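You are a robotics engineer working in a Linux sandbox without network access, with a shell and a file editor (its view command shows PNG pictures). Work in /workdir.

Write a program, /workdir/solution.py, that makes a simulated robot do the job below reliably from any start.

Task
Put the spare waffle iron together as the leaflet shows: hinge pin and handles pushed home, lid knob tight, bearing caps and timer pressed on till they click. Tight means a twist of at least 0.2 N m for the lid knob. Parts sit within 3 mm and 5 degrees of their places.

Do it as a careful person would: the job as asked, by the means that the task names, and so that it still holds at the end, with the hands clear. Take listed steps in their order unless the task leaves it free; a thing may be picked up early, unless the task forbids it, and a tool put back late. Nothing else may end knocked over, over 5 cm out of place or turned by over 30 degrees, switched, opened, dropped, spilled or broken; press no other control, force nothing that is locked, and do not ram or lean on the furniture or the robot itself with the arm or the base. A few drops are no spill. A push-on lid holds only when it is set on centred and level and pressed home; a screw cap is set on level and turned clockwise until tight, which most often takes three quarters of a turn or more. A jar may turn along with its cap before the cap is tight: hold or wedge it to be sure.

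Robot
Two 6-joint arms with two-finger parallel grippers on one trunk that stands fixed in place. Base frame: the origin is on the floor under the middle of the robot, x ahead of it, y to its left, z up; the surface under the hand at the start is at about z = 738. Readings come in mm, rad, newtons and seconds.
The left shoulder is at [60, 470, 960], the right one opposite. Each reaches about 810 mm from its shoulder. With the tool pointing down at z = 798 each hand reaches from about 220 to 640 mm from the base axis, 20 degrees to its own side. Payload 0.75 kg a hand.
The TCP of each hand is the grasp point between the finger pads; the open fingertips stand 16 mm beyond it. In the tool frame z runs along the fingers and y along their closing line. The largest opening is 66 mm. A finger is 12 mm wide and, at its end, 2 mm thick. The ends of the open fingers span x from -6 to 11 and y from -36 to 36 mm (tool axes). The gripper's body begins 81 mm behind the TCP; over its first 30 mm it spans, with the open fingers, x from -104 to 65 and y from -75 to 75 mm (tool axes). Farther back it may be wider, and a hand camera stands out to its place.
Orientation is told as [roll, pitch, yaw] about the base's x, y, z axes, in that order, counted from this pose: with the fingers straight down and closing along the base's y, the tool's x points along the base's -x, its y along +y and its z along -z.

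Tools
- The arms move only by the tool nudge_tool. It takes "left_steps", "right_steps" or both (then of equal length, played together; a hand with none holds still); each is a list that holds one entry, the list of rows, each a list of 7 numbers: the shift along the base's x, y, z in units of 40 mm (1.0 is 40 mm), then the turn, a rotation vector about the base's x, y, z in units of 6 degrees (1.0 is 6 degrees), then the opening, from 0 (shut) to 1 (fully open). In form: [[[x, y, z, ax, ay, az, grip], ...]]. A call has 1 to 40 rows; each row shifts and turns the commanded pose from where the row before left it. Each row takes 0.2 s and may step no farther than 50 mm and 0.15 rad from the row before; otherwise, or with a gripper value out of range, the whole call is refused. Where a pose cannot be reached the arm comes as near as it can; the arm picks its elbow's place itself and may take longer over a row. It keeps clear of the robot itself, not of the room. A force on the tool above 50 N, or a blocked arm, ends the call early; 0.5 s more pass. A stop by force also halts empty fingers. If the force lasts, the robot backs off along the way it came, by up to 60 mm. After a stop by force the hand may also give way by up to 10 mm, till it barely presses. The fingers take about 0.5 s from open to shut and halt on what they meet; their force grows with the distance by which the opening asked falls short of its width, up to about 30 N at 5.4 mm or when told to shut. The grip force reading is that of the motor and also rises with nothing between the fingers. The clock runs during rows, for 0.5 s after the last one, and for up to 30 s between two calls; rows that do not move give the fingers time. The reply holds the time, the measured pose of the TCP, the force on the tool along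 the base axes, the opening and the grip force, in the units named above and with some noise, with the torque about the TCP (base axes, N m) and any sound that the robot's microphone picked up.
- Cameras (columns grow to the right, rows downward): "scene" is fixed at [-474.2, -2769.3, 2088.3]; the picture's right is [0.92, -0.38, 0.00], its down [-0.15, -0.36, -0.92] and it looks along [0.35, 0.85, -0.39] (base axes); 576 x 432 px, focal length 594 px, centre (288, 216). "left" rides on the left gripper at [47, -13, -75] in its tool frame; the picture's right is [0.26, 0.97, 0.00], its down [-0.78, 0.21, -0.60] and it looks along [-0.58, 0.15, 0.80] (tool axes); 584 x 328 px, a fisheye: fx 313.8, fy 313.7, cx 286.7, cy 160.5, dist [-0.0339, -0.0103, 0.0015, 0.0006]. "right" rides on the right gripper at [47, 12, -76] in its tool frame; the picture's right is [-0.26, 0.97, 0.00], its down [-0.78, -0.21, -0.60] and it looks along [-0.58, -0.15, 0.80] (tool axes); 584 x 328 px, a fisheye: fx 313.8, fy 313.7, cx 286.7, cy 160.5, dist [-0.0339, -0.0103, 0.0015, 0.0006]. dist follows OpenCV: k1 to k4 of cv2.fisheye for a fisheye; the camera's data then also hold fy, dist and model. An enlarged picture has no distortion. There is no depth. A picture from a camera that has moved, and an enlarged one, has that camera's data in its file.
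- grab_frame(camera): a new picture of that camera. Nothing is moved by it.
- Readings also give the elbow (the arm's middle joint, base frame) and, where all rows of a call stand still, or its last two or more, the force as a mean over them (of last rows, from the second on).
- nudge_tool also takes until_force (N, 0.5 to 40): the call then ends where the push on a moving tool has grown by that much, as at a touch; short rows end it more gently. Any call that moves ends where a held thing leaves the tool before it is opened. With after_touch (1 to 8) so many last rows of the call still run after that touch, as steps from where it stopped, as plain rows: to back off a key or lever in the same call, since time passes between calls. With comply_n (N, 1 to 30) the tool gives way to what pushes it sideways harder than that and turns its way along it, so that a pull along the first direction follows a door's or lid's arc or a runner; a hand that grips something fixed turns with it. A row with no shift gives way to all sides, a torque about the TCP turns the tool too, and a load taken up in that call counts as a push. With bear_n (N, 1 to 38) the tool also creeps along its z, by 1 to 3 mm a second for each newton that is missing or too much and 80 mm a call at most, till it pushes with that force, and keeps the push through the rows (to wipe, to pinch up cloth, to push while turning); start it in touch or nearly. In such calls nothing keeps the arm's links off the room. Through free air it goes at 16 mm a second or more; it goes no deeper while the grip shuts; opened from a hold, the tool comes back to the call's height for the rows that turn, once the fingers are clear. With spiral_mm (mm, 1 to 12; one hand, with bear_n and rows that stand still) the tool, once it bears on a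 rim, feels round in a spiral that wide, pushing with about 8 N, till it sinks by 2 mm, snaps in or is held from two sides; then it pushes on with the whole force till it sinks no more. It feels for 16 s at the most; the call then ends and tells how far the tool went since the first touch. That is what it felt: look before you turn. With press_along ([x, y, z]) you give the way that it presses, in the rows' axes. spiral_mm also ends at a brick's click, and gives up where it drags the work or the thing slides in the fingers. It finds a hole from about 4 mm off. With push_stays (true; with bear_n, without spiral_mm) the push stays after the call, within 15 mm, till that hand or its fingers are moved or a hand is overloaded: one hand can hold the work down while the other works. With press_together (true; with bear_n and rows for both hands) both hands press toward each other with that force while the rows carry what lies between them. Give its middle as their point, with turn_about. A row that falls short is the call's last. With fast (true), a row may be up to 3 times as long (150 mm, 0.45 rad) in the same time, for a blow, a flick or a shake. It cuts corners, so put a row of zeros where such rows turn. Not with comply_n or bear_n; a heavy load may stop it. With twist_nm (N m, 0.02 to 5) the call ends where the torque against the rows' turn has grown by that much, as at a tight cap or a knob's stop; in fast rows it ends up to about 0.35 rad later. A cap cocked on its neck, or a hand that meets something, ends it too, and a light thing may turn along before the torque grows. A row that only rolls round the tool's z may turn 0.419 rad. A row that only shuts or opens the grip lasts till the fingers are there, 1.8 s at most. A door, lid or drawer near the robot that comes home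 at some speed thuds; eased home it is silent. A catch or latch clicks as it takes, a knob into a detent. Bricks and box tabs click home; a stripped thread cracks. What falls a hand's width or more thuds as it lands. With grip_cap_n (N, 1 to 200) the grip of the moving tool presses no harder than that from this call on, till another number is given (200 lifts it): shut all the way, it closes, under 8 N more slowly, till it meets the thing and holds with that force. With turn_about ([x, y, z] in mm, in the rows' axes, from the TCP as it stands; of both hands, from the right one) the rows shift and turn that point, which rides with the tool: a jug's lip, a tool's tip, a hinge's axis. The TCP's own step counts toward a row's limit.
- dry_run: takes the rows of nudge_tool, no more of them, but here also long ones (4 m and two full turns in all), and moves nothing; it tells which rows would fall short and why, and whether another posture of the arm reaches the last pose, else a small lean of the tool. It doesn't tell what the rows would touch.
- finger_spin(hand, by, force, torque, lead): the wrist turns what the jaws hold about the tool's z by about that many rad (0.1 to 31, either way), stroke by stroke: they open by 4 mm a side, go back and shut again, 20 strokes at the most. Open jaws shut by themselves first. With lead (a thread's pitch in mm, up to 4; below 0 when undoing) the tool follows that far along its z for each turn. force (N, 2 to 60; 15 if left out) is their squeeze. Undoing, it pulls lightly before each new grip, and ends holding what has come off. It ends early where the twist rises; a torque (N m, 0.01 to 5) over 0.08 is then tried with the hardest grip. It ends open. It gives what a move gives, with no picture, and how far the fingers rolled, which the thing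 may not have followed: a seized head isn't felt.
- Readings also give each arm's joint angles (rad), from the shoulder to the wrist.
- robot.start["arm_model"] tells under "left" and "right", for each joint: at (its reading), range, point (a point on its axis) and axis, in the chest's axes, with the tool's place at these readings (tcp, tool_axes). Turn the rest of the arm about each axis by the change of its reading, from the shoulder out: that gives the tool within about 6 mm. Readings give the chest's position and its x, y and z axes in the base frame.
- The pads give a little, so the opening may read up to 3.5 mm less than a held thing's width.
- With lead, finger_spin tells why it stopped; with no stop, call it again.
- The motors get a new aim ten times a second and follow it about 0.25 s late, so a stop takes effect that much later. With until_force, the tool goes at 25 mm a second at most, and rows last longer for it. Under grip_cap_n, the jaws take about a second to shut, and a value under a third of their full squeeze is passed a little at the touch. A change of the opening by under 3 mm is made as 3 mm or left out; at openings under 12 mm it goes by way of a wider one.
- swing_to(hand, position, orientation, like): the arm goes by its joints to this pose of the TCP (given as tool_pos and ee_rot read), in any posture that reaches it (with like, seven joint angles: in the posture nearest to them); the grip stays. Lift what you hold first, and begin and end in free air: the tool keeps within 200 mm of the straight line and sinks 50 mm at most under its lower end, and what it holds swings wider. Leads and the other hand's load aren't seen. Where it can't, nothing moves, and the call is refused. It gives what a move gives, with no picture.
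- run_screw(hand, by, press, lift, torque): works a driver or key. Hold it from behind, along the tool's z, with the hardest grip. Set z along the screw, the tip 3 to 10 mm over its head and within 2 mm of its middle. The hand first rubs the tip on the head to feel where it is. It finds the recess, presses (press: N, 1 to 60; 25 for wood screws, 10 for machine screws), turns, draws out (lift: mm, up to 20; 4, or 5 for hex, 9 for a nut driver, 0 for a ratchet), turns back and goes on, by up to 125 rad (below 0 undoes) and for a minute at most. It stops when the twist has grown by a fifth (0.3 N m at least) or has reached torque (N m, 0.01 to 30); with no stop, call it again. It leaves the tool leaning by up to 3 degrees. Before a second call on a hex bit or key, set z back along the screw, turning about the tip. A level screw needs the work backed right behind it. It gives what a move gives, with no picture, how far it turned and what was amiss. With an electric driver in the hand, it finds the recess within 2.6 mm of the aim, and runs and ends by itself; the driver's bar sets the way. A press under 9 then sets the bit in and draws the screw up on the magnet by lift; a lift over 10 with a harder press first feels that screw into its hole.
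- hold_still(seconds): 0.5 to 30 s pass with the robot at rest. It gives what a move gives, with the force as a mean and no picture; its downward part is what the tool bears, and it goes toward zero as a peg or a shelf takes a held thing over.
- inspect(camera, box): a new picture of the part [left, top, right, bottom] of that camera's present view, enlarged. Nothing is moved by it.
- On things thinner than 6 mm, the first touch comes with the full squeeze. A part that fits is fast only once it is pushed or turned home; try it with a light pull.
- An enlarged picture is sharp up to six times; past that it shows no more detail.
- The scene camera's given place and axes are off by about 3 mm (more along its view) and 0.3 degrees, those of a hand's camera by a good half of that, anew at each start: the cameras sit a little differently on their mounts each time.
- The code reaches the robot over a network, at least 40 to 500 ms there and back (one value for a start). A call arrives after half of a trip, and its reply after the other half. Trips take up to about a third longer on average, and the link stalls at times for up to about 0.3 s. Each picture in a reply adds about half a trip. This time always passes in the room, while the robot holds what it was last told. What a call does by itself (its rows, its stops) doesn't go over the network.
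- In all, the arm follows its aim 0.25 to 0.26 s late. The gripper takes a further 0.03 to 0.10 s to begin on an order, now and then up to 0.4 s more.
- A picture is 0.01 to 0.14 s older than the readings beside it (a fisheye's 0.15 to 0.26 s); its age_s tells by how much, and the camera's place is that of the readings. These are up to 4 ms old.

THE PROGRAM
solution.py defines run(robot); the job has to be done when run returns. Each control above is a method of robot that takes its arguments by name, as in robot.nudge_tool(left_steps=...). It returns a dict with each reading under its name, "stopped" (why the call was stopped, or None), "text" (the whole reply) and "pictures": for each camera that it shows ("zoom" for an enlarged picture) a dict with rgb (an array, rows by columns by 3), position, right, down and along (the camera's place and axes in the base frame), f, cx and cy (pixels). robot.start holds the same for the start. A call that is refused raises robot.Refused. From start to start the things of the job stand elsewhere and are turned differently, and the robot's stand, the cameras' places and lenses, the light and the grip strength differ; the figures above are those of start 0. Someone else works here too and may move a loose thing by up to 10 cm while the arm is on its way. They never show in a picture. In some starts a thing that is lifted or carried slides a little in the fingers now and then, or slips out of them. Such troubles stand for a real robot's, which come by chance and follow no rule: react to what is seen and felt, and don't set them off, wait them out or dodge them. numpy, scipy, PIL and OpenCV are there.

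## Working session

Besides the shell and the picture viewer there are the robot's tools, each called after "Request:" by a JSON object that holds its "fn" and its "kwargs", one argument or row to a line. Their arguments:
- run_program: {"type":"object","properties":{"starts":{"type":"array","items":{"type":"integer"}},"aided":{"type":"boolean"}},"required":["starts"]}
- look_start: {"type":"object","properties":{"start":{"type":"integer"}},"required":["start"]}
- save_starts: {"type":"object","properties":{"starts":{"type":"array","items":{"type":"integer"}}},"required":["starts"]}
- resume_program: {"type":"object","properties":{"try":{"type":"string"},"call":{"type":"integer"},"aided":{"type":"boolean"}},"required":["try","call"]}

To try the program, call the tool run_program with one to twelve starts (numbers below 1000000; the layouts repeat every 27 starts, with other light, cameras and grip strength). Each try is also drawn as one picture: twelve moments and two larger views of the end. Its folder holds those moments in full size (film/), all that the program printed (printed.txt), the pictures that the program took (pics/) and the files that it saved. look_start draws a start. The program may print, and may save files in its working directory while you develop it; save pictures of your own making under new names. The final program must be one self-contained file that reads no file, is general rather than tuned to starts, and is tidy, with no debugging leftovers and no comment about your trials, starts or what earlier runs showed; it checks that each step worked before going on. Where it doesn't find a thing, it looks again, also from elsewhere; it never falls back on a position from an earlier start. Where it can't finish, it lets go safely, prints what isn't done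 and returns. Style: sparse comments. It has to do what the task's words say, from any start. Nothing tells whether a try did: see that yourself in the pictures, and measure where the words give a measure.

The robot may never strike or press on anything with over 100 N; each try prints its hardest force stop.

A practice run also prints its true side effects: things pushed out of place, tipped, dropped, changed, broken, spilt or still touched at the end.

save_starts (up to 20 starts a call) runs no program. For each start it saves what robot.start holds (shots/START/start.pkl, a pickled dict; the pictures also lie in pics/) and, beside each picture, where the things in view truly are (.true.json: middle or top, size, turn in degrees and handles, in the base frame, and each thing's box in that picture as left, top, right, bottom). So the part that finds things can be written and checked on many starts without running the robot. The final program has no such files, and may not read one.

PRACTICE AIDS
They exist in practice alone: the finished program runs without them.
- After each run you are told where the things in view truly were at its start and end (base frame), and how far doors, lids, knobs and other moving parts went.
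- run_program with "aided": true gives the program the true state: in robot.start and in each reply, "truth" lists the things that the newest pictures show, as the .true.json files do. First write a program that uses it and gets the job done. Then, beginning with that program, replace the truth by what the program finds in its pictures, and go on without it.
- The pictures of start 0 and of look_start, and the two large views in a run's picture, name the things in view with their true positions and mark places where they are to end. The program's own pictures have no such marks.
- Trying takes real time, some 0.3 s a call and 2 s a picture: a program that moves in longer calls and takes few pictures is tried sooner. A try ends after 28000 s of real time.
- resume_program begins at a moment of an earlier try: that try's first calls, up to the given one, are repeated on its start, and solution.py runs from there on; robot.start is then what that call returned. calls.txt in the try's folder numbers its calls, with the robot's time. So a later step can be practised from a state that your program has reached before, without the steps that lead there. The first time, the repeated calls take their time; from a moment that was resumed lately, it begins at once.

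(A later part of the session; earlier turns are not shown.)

```bash
cd /workdir; cat src/m_job.py
```

```text
# ---------------------------------------------------------------- the leaflet's steps

ORDER = (PAN, BLOCK, BLOCK, HOUSING, CAP, CAP, HANDLE, EARED, BOSSED, LID, PIN, KNOB, TIMER, HANDLE)
ROLL, TIGHT, TIGHT_AT_LEAST = 2.6, 0.5, 0.36
CAP_PRESSES = presses_on((0, 0, 36.2), EY, 26) + presses_on((0, 0, 36.2), EX, 16)
TIMER_PRESSES = presses_on((0, 0, 19.5), EX, 30)
PIN_PRESSES = presses_on((0, -28, 20), EX, 6)
PIN_ROLL = seen_from(pose(10 * EZ), spread(0.3, 0.3, 0.3, 0.5, 12, 0.5))


class Job(Pair):
    done = 0

    def steps(self):
        frame, housing, lid = self.frame, self.housing, self.lid
        handle = lambda base, z: Seat(HANDLE, base, flat(221, 0, z), 66, -EX, (-37, 0, 10))
        return [(self.fit_pan, Seat(PAN, frame, flat(0, 0, 18), 5)),
                *[(self.fit_block, Seat(BLOCK, frame, flat(x, 0, 92), 12)) for x in (-150, 150)],
                (self.fit_housing, Seat(HOUSING, frame, flat(1, 0, 106), 12)),
                *[(self.fit_clip, Seat(CAP, frame, flat(x, 0, 104), 28, short=4)) for x in (-150, 150)],
                (self.fit_handle, handle(housing, 10)),
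                (self.fit_eared, Seat(EARED, housing, flat(0, 0, 4), 22, short=7)),
                (self.fit_bossed, Seat(BOSSED, housing, flat(0, 0, 23), 6)),
                (self.fit_lid, Seat(LID, housing, flat(0, 0, 30), 15, mouth=(-116, 0, -8))),
                (self.fit_pin, Seat(PIN, housing, flat(-116, -13, 30), 60, EY, (0, 45, 10))),
                (self.fit_knob, Seat(KNOB, lid, flat(0, 0, 35), 15.6, short=5)),
                (self.fit_clip, Seat(TIMER, lid, flat(57.75, 0, 36), 10, short=3.5)),
                (self.fit_handle, handle(lid, 12))]

    def plug_in(self, seat, arms, grips=None):
        self.install(seat, arms, lambda arm: self.enter(arm, seat) and self.slide_in(arm, seat), grips)

    def lay_on(self, seat, arms, within):
        def go_in(arm):
            self.advance(arm, lambda: seat.tool(), -EZ, 5.0, 2.0, step=3.0)
            self.true_up(arm, seat, within)
            return seat.out() < 4
        self.install(seat, arms, go_in)

    def insist(self, seat, *limits):
        if not self.sits(seat, *limits):
            seat.part.fitted = False
            raise Trouble(f"the {seat.kind.name} does not sit in its place")

    def fit_pan(self, seat):
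        self.lay_on(seat, [self.right], 1.2)
        self.insist(seat, 1.5, 2.4, 3)

    def fit_block(self, seat):
        self.plug_in(seat, self.arms[::-1])
        self.insist(seat, 2.5)

    def fit_housing(self, seat):
        if not seat.part.fitted:
            self.stage_housing(seat)
            self.bring_by_both(seat, self.left)
            self.release_by_both(seat.part, seat.base, seat.local)
        self.review(seat)
        self.insist(seat, 2.5)

    def fit_clip(self, seat):
        clicks = self.clicks
        self.plug_in(seat, self.arms[::-1])
        self.insist(seat, 6.5)
        self.press(seat, CAP_PRESSES if seat.kind is CAP else TIMER_PRESSES, 38.0)
        if self.clicks == clicks:
            self.review(seat)
            self.insist(seat, 4, 2.5, 5)
            if self.tries < 2 or not seat.holds(1.0):
                raise Trouble(f"the {seat.kind.name} has not clicked")

    def push_home(self, seat, face):
        for _ in range(2):
            if seat.out() > 1.0:
                self.poke(self.right, seat, face)
        if not self.sits(seat, 1.8, 4, 45):
            raise Trouble(f"the {seat.kind.name} is not home")

    def fit_handle(self, seat):
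        go_in = lambda arm: self.enter(arm, seat) and (self.slide_in(arm, seat, 2) or seat.out() < 25)
        self.install(seat, [self.right], go_in, [g for g in every_grip(HANDLE) if g.T[0, 0] > 0])
        self.push_home(seat, vec(37, 0, 12))

    def fit_eared(self, seat):
        """Both hands bring the grid into the housing; then the right one sways its ears into the notches."""
        part, arm = seat.part, self.right
        if not part.fitted:
            self.stage_eared(seat)
            self.bring_by_both(seat, arm)
            self.leave(self.left)
            try:
                self.sway_in(arm, seat)
            finally:
                self.release_by_both(part, seat.base, seat.local)
        self.review(seat)
        self.insist(seat, 2.0, 2.8, 1.8)

    def sway_in(self, arm, seat):
        part, held = seat.part, inv(seat.part.local)
        ear = apply(held, PAD)
        arm.borne /= 2
        for k in range(4):
            self.advance(arm, lambda: seat.pose() @ held, -EZ, 4.0, 2.0, step=3.0)
            self.study(arm, seat, 1.5)
            self.report(seat)
            if seat.holds(1.8, 4, 1.8):
                return self.true_up(arm, seat, 1.3)
            self.play(arm, [seat.pose(-1) @ pose(ear + 2.5 * np.sin(a / 3) * EX, rz((1.5 + k) * DEG * np.sin(a)))
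                            @ pose(-ear) @ held for a in np.arange(1, 37) * np.pi / 6], -2 * EZ)

    def reach_across(self, arm, seat):
        """The arm cannot raise the grid so far out: it lifts it near the shoulder, then goes only outward and down."""
        part, bearing = seat.part, lambda v: np.arctan2(v[1], v[0])
        grips = [Grip(26 * EZ, -u, rot(u * lean * DEG) @ -EZ, 22, abs(lean - 30 + 3 * self.tries) / 15, play=10)
                 for u in around(15) for lean in (20, 30, 40, 50)]
        self.rest(self.other(arm))
        self.take(arm, part, self.handiest([arm], part, grips)[1])
        outward = unit((seat.pose()[:3, 3] - shoulder(arm.hand)) * (1, 1, 0))
        seat.local = seat.local @ flat(0, 0, 0, bearing(outward) - bearing(seat.tool()[:3, 2]))

        def at(short, out, tip):
            edge = seat.pose(6)[:3, 3] - 87 * outward
            return pose(edge + out * EZ - short * outward, rot(tip * np.cross(outward, EZ))) @ shifted(seat.tool(), -edge)

        down = lambda tip: shifted(at(2, 0, tip), apply(at(2, 0, 0), PAD) - apply(at(2, 0, tip), PAD))
        bent = lambda T: arm.joints(T) is not None and arm.joints(T)[2] > 0.8
        tip = next((a for a in np.arange(0, 31, 2) * DEG if bent(at(14, 45, a)) and bent(down(a))), None)
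        near = next((T for T in (at(short, 65, 0) for short in range(14, 300, 10))
                     if bent(T) and arm.effort(arm.joints(T), arm.borne) < EASE - 0.3), None)
        if tip is None or near is None:
            raise Trouble(f"the {arm.hand} hand does not reach")
        self.travel(arm, near)
        self.glide(arm, at(14, 45, tip), 12)
        arm.touching = seat.base
        try:
            self.watch(self.other(arm), seat.spot())
            self.study(arm, seat, 1.0)
        finally:
            self.glide(arm, at(4, 8, tip), 4)
            self.advance(arm, lambda: at(3, 0, tip), -EZ, 3.0, step=3.0)
            self.advance(arm, lambda: down(tip), unit((down(tip) - at(2, 9, tip))[:3, 3]), 6.0, 2.0, step=3.0)
            self.release(arm, seat)

    def nudge(self, arm, seat, within):
        """Slides a part that lies loose on its seat to the middle of it."""
        part = seat.part
        _, grip = self.handiest([arm], part, every_grip(part.kind))
        self.reach_for(arm, part, grip)
        self.grasp(arm, part, grip)
        part.fitted, arm.borne, arm.borne_at = False, part.kind.weight, PAD
        try:
            self.watch(self.other(arm), seat.spot())
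            self.true_up(arm, seat, within)
        finally:
            self.release(arm, seat)

    def fit_bossed(self, seat):
        if seat.part.parent is self.table and seat.part.centre()[1] > 0:
            self.reach_across(self.left, seat)
        else:
            self.lay_on(seat, [self.right], 1.0)
        for within in (1.0, 1.6):
            if not seat.holds(1.8, within, 2.5):
                self.nudge(self.right, seat, 0.9)
        self.insist(seat, 1.8, 2.5, 2.5)

    def fit_lid(self, seat):
        """The lid goes over the grid's stud first, then its knuckle is swayed in between the lugs."""
        x, y = apply(inv(self.housing.pose()), self.of_kind(BOSSED)[0].pose()[:3, 3])[:2]
        stud = Seat(LID, self.housing, flat(x, y, 30, y / 116), 25, mouth=seat.mouth, short=19, over=55)
        stud.part = self.lid

        def go_in(arm):
            if not self.enter(arm, stud):
                return False
            self.play(arm, [stud.pose(19 - k / 4) @ flat(0, 0, 0, 2.5 * DEG * np.sin(k * np.pi / 4))
                            @ inv(self.lid.local) for k in range(1, 37)])
            self.study(arm, seat, 2.0)
            self.report(seat)
            if apply(inv(seat.pose()) @ self.lid.pose(), (-116, 0, 0))[2] > 15:
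                return False
            self.advance(arm, lambda: seat.tool(), -EZ, 6.0, 2.0, step=3.0)
            self.true_up(arm, seat, 0.9, (48, 0, 0))
            return seat.out() < 3
        self.install(stud, [self.right], go_in, [g for g in every_grip(LID) if g.T[0, 0] > 0])
        self.report(seat)
        self.insist(seat, 2.0, 4.0, 3)

    def fit_pin(self, seat):
        self.plug_in(seat, [self.right], [g for g in every_grip(PIN) if g.T[1, 0] < 0])
        self.push_home(seat, vec(0, -45, 10))

    def level_pin(self, seat):
        """The pin rolls in its bore as the lid shifts; two fingertips lay its square head level."""
        for k in range(4):
            if k:
                self.press(seat, PIN_PRESSES, 2.0)
            self.look_over(self.right, seat.part)
            seat.part.loosen(PIN_ROLL)
            self.review(seat)
            if abs(seat.part.pose()[2, 0]) < 2.5 * DEG:
                return

    def roll(self, arm, q, start, end, step=0.14, **how):
        """Turns the wrist alone; the other joints stay at q."""
        angles = np.linspace(start, end, int(abs(end - start) / step) + 2)[1:]
        return self.send({arm: arm.rows([np.r_[q[:5], a] for a in angles]) + arm.still(2)}, **how)

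    def stroke(self, arm, seat, sense):
        """Grips the knob and turns it once as far as the wrist goes; True if it has become tight."""
        self.set_grip(arm, 44)
        self.roll(arm, arm.q, arm.q[5], -sense * ROLL)
        axis = lambda: apply(seat.pose(), (0, 0, 14)) + seat.aside()
        self.settle(arm, lambda: pose(axis() + PAD[2] * EZ, rz(yaw_of(arm.pose() @ pose(R=DOWN))) @ DOWN), 0.7, 3)
        q = arm.q
        self.set_grip(arm, 0)
        if arm.width < 22:
            raise Trouble("the fingers missed the lid knob")
        if self.roll(arm, q, q[5], sense * ROLL, **({"twist_nm": 0.25} if sense > 0 else {})):
            return False
        twists = [0.0]
        for aim in np.arange(arm.q[5], min(arm.q[5] + 0.8, ROLL + 0.35), 3 * DEG):
            self.roll(arm, q, aim, aim + 3 * DEG, 0.03)
            twists.append(abs(self.reply[arm.hand + "_moment"][2]))
            if min(twists[-2:]) > TIGHT:
                break
        self.roll(arm, q, arm.q[5], arm.q[5])
        return np.mean(twists[-3:]) > TIGHT_AT_LEAST

    def turn_knob(self, seat, senses):
        """Makes strokes till the knob is tight; False if they run out first."""
        arm, knob, tight = self.right, seat.part, False
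        _, grip = self.handiest([arm], knob, spin_grips())
        self.reach_for(arm, knob, grip)
        self.watch(self.left, knob.centre())
        for sense in senses:
            tight = self.stroke(arm, seat, sense)
            self.unsettle(0.5)
            knob.loosen(spread(0.5, 0.5, 1.5, 1, 1, 0.1))
            for view in self.pictures([self.left], knob.centre(), 200):
                self.measure_work(view)
            self.report(seat)
            if tight:
                break
        self.draw_back(arm, 46)
        self.review(seat)
        return tight

    def fit_knob(self, seat):
        if not seat.part.fitted:
            stud = apply(inv(self.lid.pose()), self.of_kind(BOSSED)[0].pose()[:3, 3])
            seat.local = flat(*np.clip(stud[:2], -0.8, 0.8), 35)
            self.plug_in(seat, [self.right], spin_grips())
            self.insist(seat, 9)
        if not self.turn_knob(seat, [1] * 9):
            raise Trouble("the lid knob does not get tight")
        if not seat.holds(2.0):
            self.turn_knob(seat, [-1] * 3)
            raise Trouble("the lid knob binds before it is down")

    def centre_lid(self, seat):
        """The lid can swing a little on its pin, and the knob's twist takes it along."""
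        arm, stem = self.right, vec(165, 0, 22)
        for _ in range(4):
            _, grip = self.handiest([arm], self.lid, grips_at(stem, EY, 14.2, play=9))
            self.make_way(arm, self.lid.pose() @ grip.T @ pose(-55 * EZ))
            self.unsettle()
            for view in self.pictures(self.arms[::-1], apply(self.lid.pose(), stem), 300):
                self.measure_work(view)
            self.report(seat)
            if abs(seat.aside(stem) @ seat.pose()[:3, 1]) < 1.5:
                return
            self.reach_for(arm, self.lid, grip)
            self.set_grip(arm, 0)
            aside = lambda: apply(inv(seat.pose() @ grip.T) @ arm.pose(), PAD)[1] * arm.pose()[:3, 1]
            goal = shifted(arm.pose(), -aside())
            self.advance(arm, lambda: goal, -unit(aside()), 3.0, near=0.2, step=1.5)
            self.relax(arm)
            self.lid.put(self.housing, seat.local, spread(0.7, 1.0, 0.3, 0.2, 0.2, 0.5))
            self.draw_back(arm, grip.opening)
        if not seat.holds(2.0, 2.0, 1.0):
            raise Trouble("the lid does not lie square on the housing")

    def free_hands(self):
        for arm in self.arms:
            part = arm.held
            if part is not None and not arm.has_hold():
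                arm.held, arm.borne = None, 0.0
                part.put(self.table, self.laid_like(part, UPRIGHT), np.zeros((6, 6)))
                self.lose(part)
                self.dropped.append(part.kind)
            if arm.held is None and arm.touching is not None:
                self.relax(arm)
                self.draw_back(arm, arm.width + 16)
        for arm in self.arms:
            if arm.held is not None:
                self.put_back(arm)
            arm.grip = 1.0

    def attempt(self, action, most):
        for self.tries in range(most):
            try:
                if self.tries:
                    self.free_hands()
                if self.tries and self.frame.fitted:
                    self.find_work()
                if self.lost:
                    self.survey()
                return action()
            except (Trouble, self.robot.Refused, np.linalg.LinAlgError) as trouble:
                self.troubled(trouble)
                if self.tries == most - 1 or isinstance(trouble, Missing):
                    raise

    def troubled(self, trouble):
        pass

    def do_step(self, step, seat):
        if seat.part is None or not seat.part.fitted:
            hand = min(SIDE, key=lambda hand: outreach(hand, seat.pose()))
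            seat.part = min((p for p in self.of_kind(seat.kind) if not p.fitted), key=lambda p: outreach(hand, p.pose()))
        part = seat.part
        if self.tries and part.kind in (PAN, BOSSED, LID) and part.parent is self.table:
            self.clear_spot(self.way_in(part))
        if self.tries in (2, 4) and part.kind in SMALL and part.parent is self.table:
            self.find_anew(part)
        try:
            step(seat)
        except Trouble:
            arm = part.parent
            if arm in self.arms and not arm.has_hold() and np.linalg.norm((seat.pose() - part.pose())[:2, 3]) < (
                    25 if seat.local_way[2] else seat.depth - 10):
                self.release(arm, seat)
            raise

    def recheck(self, step, seat):
        """Does a step again if its part has worked loose since."""
        if seat.part.fitted:
            self.look_over(min(self.arms, key=lambda arm: outreach(arm.hand, seat.pose())), seat.part)
            seat.part.loosen(spread(*0.3 + 1.5 * np.abs(seat.local_way), 1, 1, 1))
            self.review(seat)
        if not (seat.part.fitted and seat.holds(1.3, 3, 45 if seat.kind is PIN else 4)):
            self.do_step(step, seat)
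        if seat.kind is PIN:
            self.level_pin(seat)

    def assemble(self, steps):
        self.frame.fitted = True
        for step, seat in steps:
            self.attempt(lambda: self.do_step(step, seat), 6)
            self.done += 1

    def check_over(self, steps):
        self.attempt(lambda: self.centre_lid(next(seat for _, seat in steps if seat.kind is LID)), 3)
        for step, seat in steps:
            if seat.kind in (HANDLE, PIN) or self.pops and seat.kind in (CAP, TIMER):
                self.attempt(lambda: self.recheck(step, seat), 3)

    def work(self):
        for arm in self.arms:
            self.rest(arm)
        for arm in self.arms[::-1]:
            self.calibrate_mount(arm)
            self.get_bearings(arm)
            self.rest(arm)
        self.survey()
        self.plan_table()
        self.attempt(self.prepare, 8)
        steps = self.steps()
        self.assemble(steps)
        self.check_over(steps)

    def stand_back(self):
        for action in (self.free_hands, self.free_hands, lambda: self.rest(self.left), lambda: self.rest(self.right)):
            try:
                action()
            except (Trouble, self.robot.Refused) as trouble:
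                print(f"While clearing the hands: {trouble}.")


def run(robot):
    job = Job(robot)
    try:
        job.work()
        print("The waffle iron is assembled.")
    except (Trouble, robot.Refused, np.linalg.LinAlgError) as trouble:
        print(f"Stopped: {trouble}. Not done: {', '.join(k.name for k in ORDER[job.done:]) or 'the last check'}.")
    finally:
        job.stand_back()
```

```bash
cd /workdir; cat src/l_fit.py
```

```text
# ---------------------------------------------------------------- bringing a part to its seat

class Seat:
    """Where a part belongs on its base; it goes in along way for depth mm, of which the hand leaves short."""

    def __init__(self, kind, base, local, depth, way=-EZ, mouth=(0, 0, 0), short=0.0, over=28):
        self.kind, self.base, self.local, self.depth, self.short = kind, base, local, depth, short
        self.local_way, self.mouth, self.over, self.part = way, vec(*mouth), over, None

    def way(self):
        return self.base.pose()[:3, :3] @ self.local_way

    def across(self, angle):
        return rot(angle * self.way()) @ self.base.pose()[:3, :3] @ np.roll(self.local_way, 1)

    def pose(self, out=0.0):
        return shifted(self.base.pose() @ self.local, -out * self.way())

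    def spot(self):
        return apply(self.pose(self.depth), self.mouth)

    def tool(self, out=0.0):
        """The pose of the tool that holds the part so far out."""
        return self.pose(out) @ inv(self.part.local)

    def out(self):
        return (self.pose() - self.part.pose())[:3, 3] @ self.way()

    def aside(self, point=(0, 0, 0)):
        off = apply(self.part.pose(), point) - apply(self.pose(), point)
        return off - (off @ self.way()) * self.way()

    def turned(self):
        D = inv(self.pose()) @ self.part.pose()
        yaw = wrap(yaw_of(D), 2 * np.pi / self.kind.turns) if self.kind.turns else 0
        return np.hypot(np.arccos(min(1.0, D[2, 2])), yaw) / DEG

    def holds(self, out, aside=4.0, turned=9.0):
        return self.out() < out and np.linalg.norm(self.aside()) < aside and self.turned() < turned


class Fitter(Workplace):
    def plan(self, seat, arms, grips):
        places = [(0, T) for T in alike(seat.kind, seat.pose(seat.short))]
        return self.choose(arms, seat.part, grips, places, -(seat.depth - seat.short + 30) * seat.way())

    def relay(self, seat, arms, grips):
        """Lays a part down where a hand can take it straight to its seat."""
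        part = seat.part
        yaw = yaw_of(inv(self.axes) @ seat.pose())
        rests = [flat(0, 0, 0, yaw + a * DEG) for a in ((0, -25, 25, -50, 50) if part.kind.turns else (0,))]
        giver = min(SIDE, key=lambda hand: outreach(hand, part.pose()))
        rate = lambda T: (abs(outreach(arms[0].hand, T) - 450) / 100 + max(0, outreach(giver, T) - 640) / 20
                          + np.linalg.norm((T - part.pose())[:2, 3]) / 400)
        places = sorted(((rate(T) - min(spare, 20) / 40, T) for spare, T in self.spots(part, rests, 25)),
                        key=lambda p: p[0])
        good = []
        for cost, T in places[:600:15]:
            if plan := self.as_if(part, T, lambda: self.plan(seat, arms, grips)):
                good += [(cost + plan[0], B) for B in alike(part.kind, T)[::1 if part.kind.turns else 4]]
        self.shift_to(part, self.arms, good)

    def fetch(self, seat, arms, grips=None):
        self.stand_up(seat.part)
        grips = grips or every_grip(seat.kind)
        plan = self.plan(seat, arms, grips)
        if plan is None or plan[0] > 2.5:
            self.relay(seat, arms, grips)
            plan = self.plan(seat, arms, grips)
        if plan is None:
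            raise Trouble(f"no way to bring the {seat.kind.name} to its seat")
        _, arm, grip, place = plan
        seat.local = inv(seat.base.pose()) @ shifted(place, seat.short * seat.way())
        self.take(arm, seat.part, grip)
        return arm

    def watch(self, eye, spot):
        """Brings a free hand to where its camera shows a spot."""
        arm = self.other(eye)
        if eye.watched is not None and np.linalg.norm(eye.watched - spot) < 30:
            return True
        around_spot = spot + 14 * np.vstack([np.eye(3), -np.eye(3)])
        screens = [(hand_shape(arm.width), inv(arm.pose()))] + [
            (p.shape, inv(p.pose())) for p in self.parts if p is not arm.held]
        for distances in ((230, 290), (360, 440), (540,)):
            rated = []
            for far in distances:
                for k, T in enumerate(self.viewpoints(eye, spot, far, (32, 22, 45))[:40:2]):
                    at = (T @ eye.eye.local)[:3, 3]
                    hidden = np.any([s.hides(apply(B, around_spot + 12 * unit(at - spot)), apply(B, at))
                                     for s, B in screens], axis=0)
                    rated.append((hidden.mean() + 0.02 * k + far / 600, T))
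            if self.go_to_any(eye, [T for _, T in sorted(rated, key=lambda r: r[0])]):
                eye.watched = spot
                return True
        return False

    def study(self, arm, seat, sway=0.5):
        """Measures the held part against the work, with both cameras."""
        part = arm.held
        self.doubt_hold(arm, sway * arm.hold.sway)
        seen = work_seen = False
        for view in self.pictures((arm, self.other(arm)), (seat.spot() + part.centre()) / 2, part.kind.field):
            seen |= bool(self.measure(view, part) if seen and part.kind in SMALL else self.measure_held(view, arm))
            work_seen |= self.measure_work(view)
        if not (seen and work_seen):
            raise Trouble(f"the {part.kind.name} is not seen against its seat")

    def look_over(self, arm, part):
        poses = self.viewpoints(arm, part.centre(), 190 + part.shape.size, (55, 40, 70))
        return self.go_to_any(arm, poses[self.belief.dice.randint(8):] + poses)

    def review(self, seat):
        """Measures a part that has been let go against the rest of the work, if need be from other places."""
        part, seen = seat.part, False
        arms = sorted(self.arms, key=lambda a: gap(a.pose(), part.pose())[0])
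        self.unsettle()
        for eyes in (arms, arms[:1], arms[1:]):
            if eyes is arms or self.look_over(eyes[0], part):
                for view in self.pictures(eyes, part.centre(), part.kind.field):
                    self.measure_work(view, part)
                    seen |= bool(self.measure(view, part) if seen else self.search(
                        view, [part], lambda k: part.loosen(spread(1, 1, 1, 0.8, 0.8, 0.8) * k * k)))
            if seen:
                return self.report(seat)
        raise self.lose(part)

    def find_work(self):
        for arm in self.arms[::-1] * 2:
            self.unsettle(2)
            if self.look_over(arm, self.frame) and self.measure_work(self.picture(arm), leeways=(3, 8, 20, 40)):
                return
            self.rest(arm)
        raise Trouble("the frame is not seen")

    def line_up(self, arm, seat):
        at = lambda out: seat.tool(seat.depth + out)
        self.make_way(arm, at(seat.over))
        self.watch(self.other(arm), seat.spot())
        self.study(arm, seat, 1.0)
        if gap(arm.pose(), at(seat.over))[0] > 18:
            self.make_way(arm, at(seat.over))
        self.glide(arm, at(9), 5)
        self.settle(arm, lambda: at(7), 1.0, 3)
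        self.study(arm, seat)
        self.glide(arm, at(4), 3)
        arm.touching = seat.base

    def enter(self, arm, seat):
        """Finds the mouth of the seat, if need be in hops around where it is seen."""
        for k in range(14):
            at = lambda out: shifted(seat.tool(seat.depth + out), 0.75 * np.sqrt(k) * seat.across(2.4 * k))
            if k:
                self.relax(arm)
                self.glide(arm, at(4), 2)
                if k % 4 == 1:
                    self.unsettle()
                    self.study(arm, seat, 1.5)
                self.settle(arm, lambda: at(3), 0.6, 2)
            if self.advance(arm, lambda: at(-6), seat.way(), 2.0, near=1.5, step=3.0) < 2.5:
                return True
        return False

    def wiggle(self, arm, seat):
        """Frees a part that has jammed on its way in."""
        T, pivot = seat.tool(seat.out() - 2), seat.spot() + seat.way() * (seat.depth - seat.out()) / 2
        sides = [seat.across(a) * min(1, a / 2, 2 * np.pi - a / 2) for a in np.arange(1, 25) * np.pi / 6]
        self.play(arm, [pose(pivot, rot(2 * DEG * d)) @ shifted(T, 1.5 * d - pivot) for d in sides], 2 * seat.way())

    def slide_in(self, arm, seat, most_jams=3):
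        """Pushes on gently, in stages, as the frame slides on the table under a few newtons."""
        jams, push = 0, 5.0 if seat.local_way[2] else 2.8
        while True:
            aim = seat.short if seat.out() < seat.short + 28 else seat.out() - 20
            self.advance(arm, lambda: seat.tool(aim), seat.way(), push, 0 if aim else 2.0, step=3.5)
            self.unsettle()
            self.study(arm, seat, 1.5)
            self.report(seat)
            if seat.out() < seat.short + (2.0 if seat.local_way[2] else 1.0):
                return True
            if seat.out() > aim + 3 * (aim > seat.short):
                jams += 1
                if jams > most_jams:
                    return False
                self.wiggle(arm, seat)

    def true_up(self, arm, seat, within, point=(0, 0, 0)):
        """Shifts a part that rests loosely on its seat to the middle of it."""
        arm.borne /= 3
        for _ in range(3):
            self.relax(arm)
            self.study(arm, seat, 1.0)
            self.report(seat)
            off = seat.aside(point)
            if np.linalg.norm(off) < within:
                break
            goal = shifted(arm.pose(), -off)
            self.advance(arm, lambda: goal, -unit(off), 3.0, near=0.4, step=1.5)
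            self.unsettle(0.5)

    def back_out(self, arm, seat):
        self.relax(arm)
        arm.borne = seat.kind.weight
        self.glide(arm, shifted(arm.pose(), (seat.out() - seat.depth - 15) * seat.way()), 3)
        arm.touching = None
        self.unsettle(3)

    def release(self, arm, seat):
        out = 0 if seat.local_way[2] else seat.out()
        aside = seat.aside() @ seat.base.pose()[:3, :3] * (arm.touching is None)
        local = shifted(seat.local, aside - out * seat.local_way)
        seat.part.fitted = True
        self.let_go(arm, seat.base, local, spread(*1.5 + 2 * np.abs(seat.local_way), 2, 2, 2))
        self.review(seat)

    def install(self, seat, arms, go_in, grips=None):
        """Fetches the part, brings it in by go_in(arm) and lets go of it."""
        if seat.part.fitted:
            return self.review(seat)
        arm = self.fetch(seat, arms, grips)
        try:
            for _ in range(3):
                self.line_up(arm, seat)
                if go_in(arm):
                    return self.release(arm, seat)
                self.back_out(arm, seat)
            raise Trouble(f"the {seat.kind.name} does not go in")
        except Trouble:
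            if arm.held and arm.touching and arm.has_hold():
                self.back_out(arm, seat)
            raise

    def sits(self, seat, *limits):
        """Whether a part is within some limits of its seat; a near miss is measured again from other places."""
        for arm in sorted(self.arms, key=lambda arm: outreach(arm.hand, seat.pose())):
            if not seat.holds(*limits) and seat.holds(*(limit + 3 for limit in limits)) and self.look_over(arm, seat.part):
                seat.part.loosen(spread(1, 1, 1, 0.8, 0.8, 0.8))
                self.review(seat)
        return seat.holds(*limits)

    def report(self, seat):
        pass

    def press(self, seat, presses, force):
        """Presses a part down with the fingertips till it clicks."""
        arm, grip = self.handiest(self.arms, seat.part, presses)
        clicks = self.clicks
        self.reach_for(arm, seat.part, grip)
        if self.clicks == clicks:
            self.advance(arm, lambda: seat.pose() @ grip.T, -EZ, force, force)
        self.relax(arm)
        self.draw_back(arm, grip.opening)
        seat.part.put(seat.base, seat.local, spread(0.6, 0.6, 1.0, 2, 2, 1))

    def poke(self, arm, seat, face):
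        """Pushes a part to its stop with the tips of the shut fingers."""
        _, grip = self.handiest([arm], seat.part, pokes_at(face - 5 * seat.local_way, seat.local_way))
        self.reach_for(arm, seat.part, grip)
        self.advance(arm, lambda: seat.pose(-7) @ grip.T, seat.way(), 2.8, step=3.0)
        self.relax(arm)
        self.glide(arm, shifted(arm.pose(), -8 * seat.way()), 4)
        self.draw_back(arm, 0)
        seat.part.put(seat.base, seat.local, spread(*0.8 + 3 * np.abs(seat.local_way), 2, 2, 2))
        self.review(seat)
```

```bash
cd /workdir; awk '/c1243/{f=1} f' runs/049_start24/out.txt | cut -c1-200 | head -70; cat runs/049_start24/printed.txt | tail -5; grep -i -n "stop" runs/049_start24/calls.txt | head
```

```text
   REPORT c1243 handle vs seat (-0.1 0.1 -0.2 | 0.4 0.3 0.1) truth [415.0, -359.0, 906.0] z[896.0, 916.0] yaw -85.0 tilt 0
#### attempt done=14 frame c1243 t2318 cpu235
## saved s14 1243
    v1245 r lid           ok  m0.79 n302 s 3.2 d(0.4 -0.5 0.1 | -0.1 -0.1 0.1) err [ 1.09  5.45 -1.78] 0.1
    v1245 r frame         ok  m0.73 n226 s 5.5 d(1.2 0.2 -0.3 | -0.1 0.0 -0.0) err [ 1.82  5.04 -2.6 ] -0.1
    v1245 r timer         ok  m0.78 n138 s 0.1 d(-0.2 -0.1 -0.1 | -0.1 -0.0 -0.2) err [ 1.41  5.   -1.25] 1.2
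    v1245 r housing       ok  m0.73 n117 s 4.7 d(-0.6 -0.2 -0.0 | 0.1 0.1 0.1) err [ 1.04  4.88 -1.33] -0.0
    v1245 r bearing cap   ok  m0.66 n 84 s 2.1 d(0.4 0.3 0.3 | -0.1 0.1 0.3) err [ 1.58  5.71 -1.78] 0.6
    v1245 r drip pan      ok  m0.81 n 70 s 3.6 d(-0.5 -0.6 0.2 | -0.1 0.0 -0.3) err [ 1.04  5.62 -3.06] 1.2
    v1245 r lid knob      ok  m0.74 n 45 s 0.3 d(-0.0 -0.1 -0.1 | 0.0 -0.1 -0.0) err [ 1.83  5.1  -1.91] -0.0
    v1245 r handle        ok  m0.89 n 33 s 1.4 d(-0.5 -0.0 0.2 | -0.1 0.0 0.0) err [ 2.04  5.98 -1.46] 0.1
    v1246 l frame         ok  m0.64 n352 s 2.4 d(0.0 0.5 -0.0 | 0.1 0.1 0.0) err [ 2.02  5.28 -2.59] -0.1
    v1246 l lid           ok  m0.79 n180 s10.3 d(-0.7 -0.5 -0.0 | 0.0 -0.1 0.1) err [ 1.15  5.94 -1.93] 0.0
    v1246 l drip pan      ok  m0.69 n104 s 3.0 d(0.8 -0.4 -0.2 | 0.0 -0.6 -0.0) err [ 1.3   6.36 -3.21] 1.2
    v1246 l handle        ok  m0.80 n 96 s 1.8 d(-0.0 0.3 -0.1 | 0.0 -0.5 0.4) err [ 2.27  6.22 -1.58] 0.3
    v1246 l bearing cap   ok  m0.74 n 88 s 1.2 d(0.3 -0.1 -0.1 | 0.0 -0.1 0.1) err [ 1.76  6.07 -1.83] 0.6
    v1246 l housing       ok  m0.79 n 83 s10.0 d(0.0 -0.3 -0.1 | 0.4 0.0 0.0) err [ 1.11  5.32 -1.46] -0.0
    v1246 l handle        ok  m0.78 n 65 s 0.4 d(0.2 -0.1 0.1 | -0.0 0.0 0.1) err [ 2.23  7.3  -1.65] 0.2
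    v1246 l lid knob      ok  m0.68 n 48 s 1.3 d(-0.2 0.4 -0.1 | 0.1 -0.1 0.0) err [ 1.7   5.95 -2.14] -0.0
    v1246 l timer         ok  m0.70 n 21 s 3.2 d(-0.8 -0.1 -0.7 | 0.1 -0.2 0.1) err [ 1.26  6.34 -1.98] 1.2
    v1246 l eared grid    ok  m0.83 n 17 s 0.2 d(0.0 -0.1 0.0 | 0.0 -0.0 0.1) err [ 1.36  5.41 -1.77] -0.3
   REPORT c1246 lid vs seat (-1.1 0.4 -0.5 | 0.0 0.3 0.1) truth [402.0, -201.0, 908.0] z[885.0, 931.0] yaw -85.0 tilt 0
#### attempt done=14 frame c1246 t2322 cpu236
## saved s14 1246
    v1248 r handle        ok  m0.86 n225 s 0.7 d(0.1 -0.4 0.4 | -0.2 -0.1 -0.0) err [ 2.03  6.2  -1.48] 0.3
    v1248 r frame         ok  m0.63 n226 s 5.1 d(1.2 -0.2 -0.3 | 0.0 -0.2 -0.1) err [ 1.76  4.84 -2.57] -0.2
    v1248 r bearing cap   ok  m0.63 n 74 s11.8 d(0.4 -0.0 0.1 | 0.5 -0.6 -1.2) err [ 1.23  5.81 -1.68] 0.0
    v1248 r lid           ok  m0.87 n 55 s 0.1 d(-0.0 -0.2 -0.1 | 0.0 -0.0 0.1) err [ 1.14  6.1  -1.94] 0.0
    v1248 r housing       BAD m0.29 n 19 s 0.3 d(0.2 -0.0 -0.0 | 0.0 0.0 -0.0) err [ 1.06  5.17 -1.42] -0.2
    v1248 r handle        ok  m0.85 n139 s 0.3 d(0.8 0.0 -0.2 | -0.3 0.0 0.0) err [ 1.71  6.42 -1.58] 0.1
    v1249 l handle        ok  m0.85 n236 s 0.5 d(0.0 0.2 0.2 | 0.1 -0.2 0.0) err [ 2.12  6.29 -1.35] 0.2
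    v1249 l bearing cap   ok  m0.81 n175 s 1.6 d(0.4 -0.2 -0.1 | 0.2 -0.0 0.3) err [ 1.5   6.08 -1.74] 0.2
    v1249 l lid           ok  m0.88 n 96 s 0.5 d(-0.0 -0.3 -0.0 | 0.1 -0.0 0.1) err [ 1.19  6.16 -1.9 ] 0.0
    v1249 l frame         ok  m0.76 n 61 s 5.1 d(-0.5 0.3 0.1 | 0.1 0.1 0.1) err [ 1.98  5.34 -2.56] -0.1
    v1249 l housing       ok  m0.69 n 30 s 3.4 d(0.3 -0.2 -0.0 | 0.1 -0.0 0.0) err [ 1.11  5.15 -1.4 ] -0.1
    v1249 l handle        ok  m0.84 n155 s 0.4 d(-0.1 0.1 -0.2 | 0.0 0.1 0.1) err [ 2.07  6.69 -1.7 ] 0.2
   REPORT c1249 handle vs seat (-0.8 0.7 -1.0 | -0.0 0.1 0.2) truth [415.0, -360.0, 875.0] z[865.0, 885.0] yaw -85.0 tilt 0
#### attempt done=14 frame c1249 t2326 cpu237
## saved s14 1249
    v1251 r lid           ok  m0.76 n160 s 1.6 d(-0.4 -1.0 0.4 | -0.1 0.0 -0.1) err [ 0.18  6.46 -1.75] 0.1
    v1251 r bearing cap   ok  m0.89 n 69 s10.3 d(-1.1 -0.5 0.6 | 0.2 2.4 0.0) err [-0.76  7.02 -1.62] 0.0
    v1251 r housing       ok  m0.49 n 60 s 1.9 d(0.2 0.4 -0.3 | 0.0 -0.0 0.1) err [ 0.72  5.25 -1.43] 0.2
    v1251 r lid knob      ok  m0.77 n 61 s 0.8 d(0.3 -0.3 0.2 | 0.0 0.0 0.4) err [ 1.06  5.9  -1.92] -0.0
    v1251 r frame         ok  m0.89 n 20 s 1.4 d(-0.6 0.0 -0.1 | -0.0 0.0 0.0) err [ 1.5   5.86 -2.54] 0.1
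    v1251 r hinge pin     BAD m0.34 n 95 s 2.8 d(0.4 2.2 -0.9 | -0.4 0.0 -0.8) err [-0.    6.3   2.51] -2.7
    v1251 r hinge pin     ok  m0.60 n 82 s 8.3 d(6.2 1.8 1.9 | -0.8 2.9 4.7) err [2.01 0.55 2.7 ] 1.9
    v1252 l frame         ok  m0.52 n383 s17.2 d(0.2 -0.5 0.5 | 0.0 0.2 0.1) err [ 1.49  5.39 -2.47] 0.2
    v1252 l drip pan      ok  m0.62 n257 s 4.5 d(-0.6 0.2 -0.1 | -0.3 -0.5 0.4) err [ 0.59  5.98 -2.98] 1.9
    v1252 l lid           ok  m0.69 n259 s 7.7 d(-0.4 -0.8 -0.1 | -0.3 0.0 -0.3) err [-0.34  5.96 -1.89] -0.0
    v1252 l housing       ok  m0.73 n178 s 9.7 d(-0.8 -0.6 -0.1 | -0.0 -0.1 -0.1) err [ 0.3   5.16 -1.61] 0.2
    v1252 l bearing cap   ok  m0.58 n 85 s 6.4 d(0.2 0.3 0.1 | 0.1 -1.6 -0.4) err [-1.01  6.51 -1.63] 0.0
    v1252 l lid knob      ok  m0.69 n 54 s 2.6 d(0.1 -0.6 0.1 | 0.0 -0.2 -0.2) err [ 0.56  5.49 -2.01] 0.0
    v1252 l eared grid    ok  m0.73 n 43 s 0.3 d(-0.1 -0.1 0.0 | 0.0 0.1 -0.0) err [ 0.58  5.37 -1.88] -0.1
    v1252 l timer         ok  m0.64 n 15 s 3.9 d(0.3 -0.7 -0.2 | 0.1 -0.1 0.1) err [-0.64  5.98 -1.97] 1.3
    v1252 l hinge pin     BAD m0.30 n105 s15.7 d(1.4 -0.0 -0.2 | 1.6 0.3 -1.5) err [1.58 0.39 2.64] 1.9
   REPORT c1252 hinge pin vs seat (5.1 1.0 -0.2 | -2.2 9.6 2.5) truth [373.0, -25.0, 895.0] z[880.0, 909.0] yaw -84.0 tilt 55
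    v1253 r lid           ok  m0.76 n161 s 0.9 d(-0.1 0.3 0.2 | 0.0 -0.0 0.1) err [-0.31  6.07 -1.88] 0.1
    v1253 r bearing cap   ok  m0.88 n 69 s 9.5 d(-0.1 0.0 0.3 | 0.1 1.2 -0.1) err [-1.12  6.64 -1.6 ] 0.0
    v1253 r lid knob      ok  m0.79 n 68 s 0.3 d(-0.1 -0.1 0.2 | -0.0 -0.0 0.2) err [ 0.62  5.54 -1.98] -0.0
    v1253 r housing       ok  m0.57 n 39 s 2.5 d(-0.4 -0.0 0.1 | 0.1 0.0 0.1) err [ 0.17  5.44 -1.54] 0.3
    v1253 r frame         ok  m0.89 n 18 s 0.7 d(-0.3 -0.1 -0.1 | 0.0 0.0 -0.1) err [ 1.02  5.5  -2.51] 0.2
    v1253 r hinge pin     ok  m0.60 n 85 s 7.4 d(1.1 -0.4 0.5 | -1.9 -0.2 -0.1) err [ 1.13 -0.14  2.67] 2.2
    v1254 l frame         BAD m0.43 n382 s 9.1 d(0.2 -0.0 0.3 | 0.0 0.1 -0.1) err [ 1.01  5.46 -2.52] 0.2
    v1254 l drip pan      ok  m0.59 n281 s 5.1 d(-0.4 -0.8 -0.0 | -0.4 -0.1 -0.1) err [ 0.84  5.93 -2.98] 2.0
    v1254 l lid           ok  m0.69 n262 s 5.4 d(0.1 -0.4 -0.1 | -0.3 0.0 -0.2) err [-0.58  6.03 -1.97] -0.1
    v1254 l housing       ok  m0.73 n174 s 5.5 d(-0.2 -0.3 -0.1 | -0.0 -0.1 -0.1) err [ 0.03  5.45 -1.64] 0.3
    v1254 l bearing cap   ok  m0.60 n 89 s 7.1 d(0.4 0.2 -0.0 | 0.1 -1.5 -0.1) err [-1.01  6.59 -1.7 ] 0.0
    v1254 l lid knob      ok  m0.72 n 54 s 1.6 d(0.1 -0.3 0.1 | 0.1 -0.2 -0.1) err [ 0.55  5.42 -2.05] -0.0
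    v1254 l eared grid    ok  m0.80 n 43 s 0.3 d(0.2 0.0 0.1 | -0.0 0.1 -0.1) err [ 0.44  5.58 -1.88] -0.0
    v1254 l timer         ok  m0.69 n 17 s 3.7 d(0.3 -0.6 -0.1 | 0.1 -0.1 0.2) err [-1.    5.82 -2.12] 1.5
```

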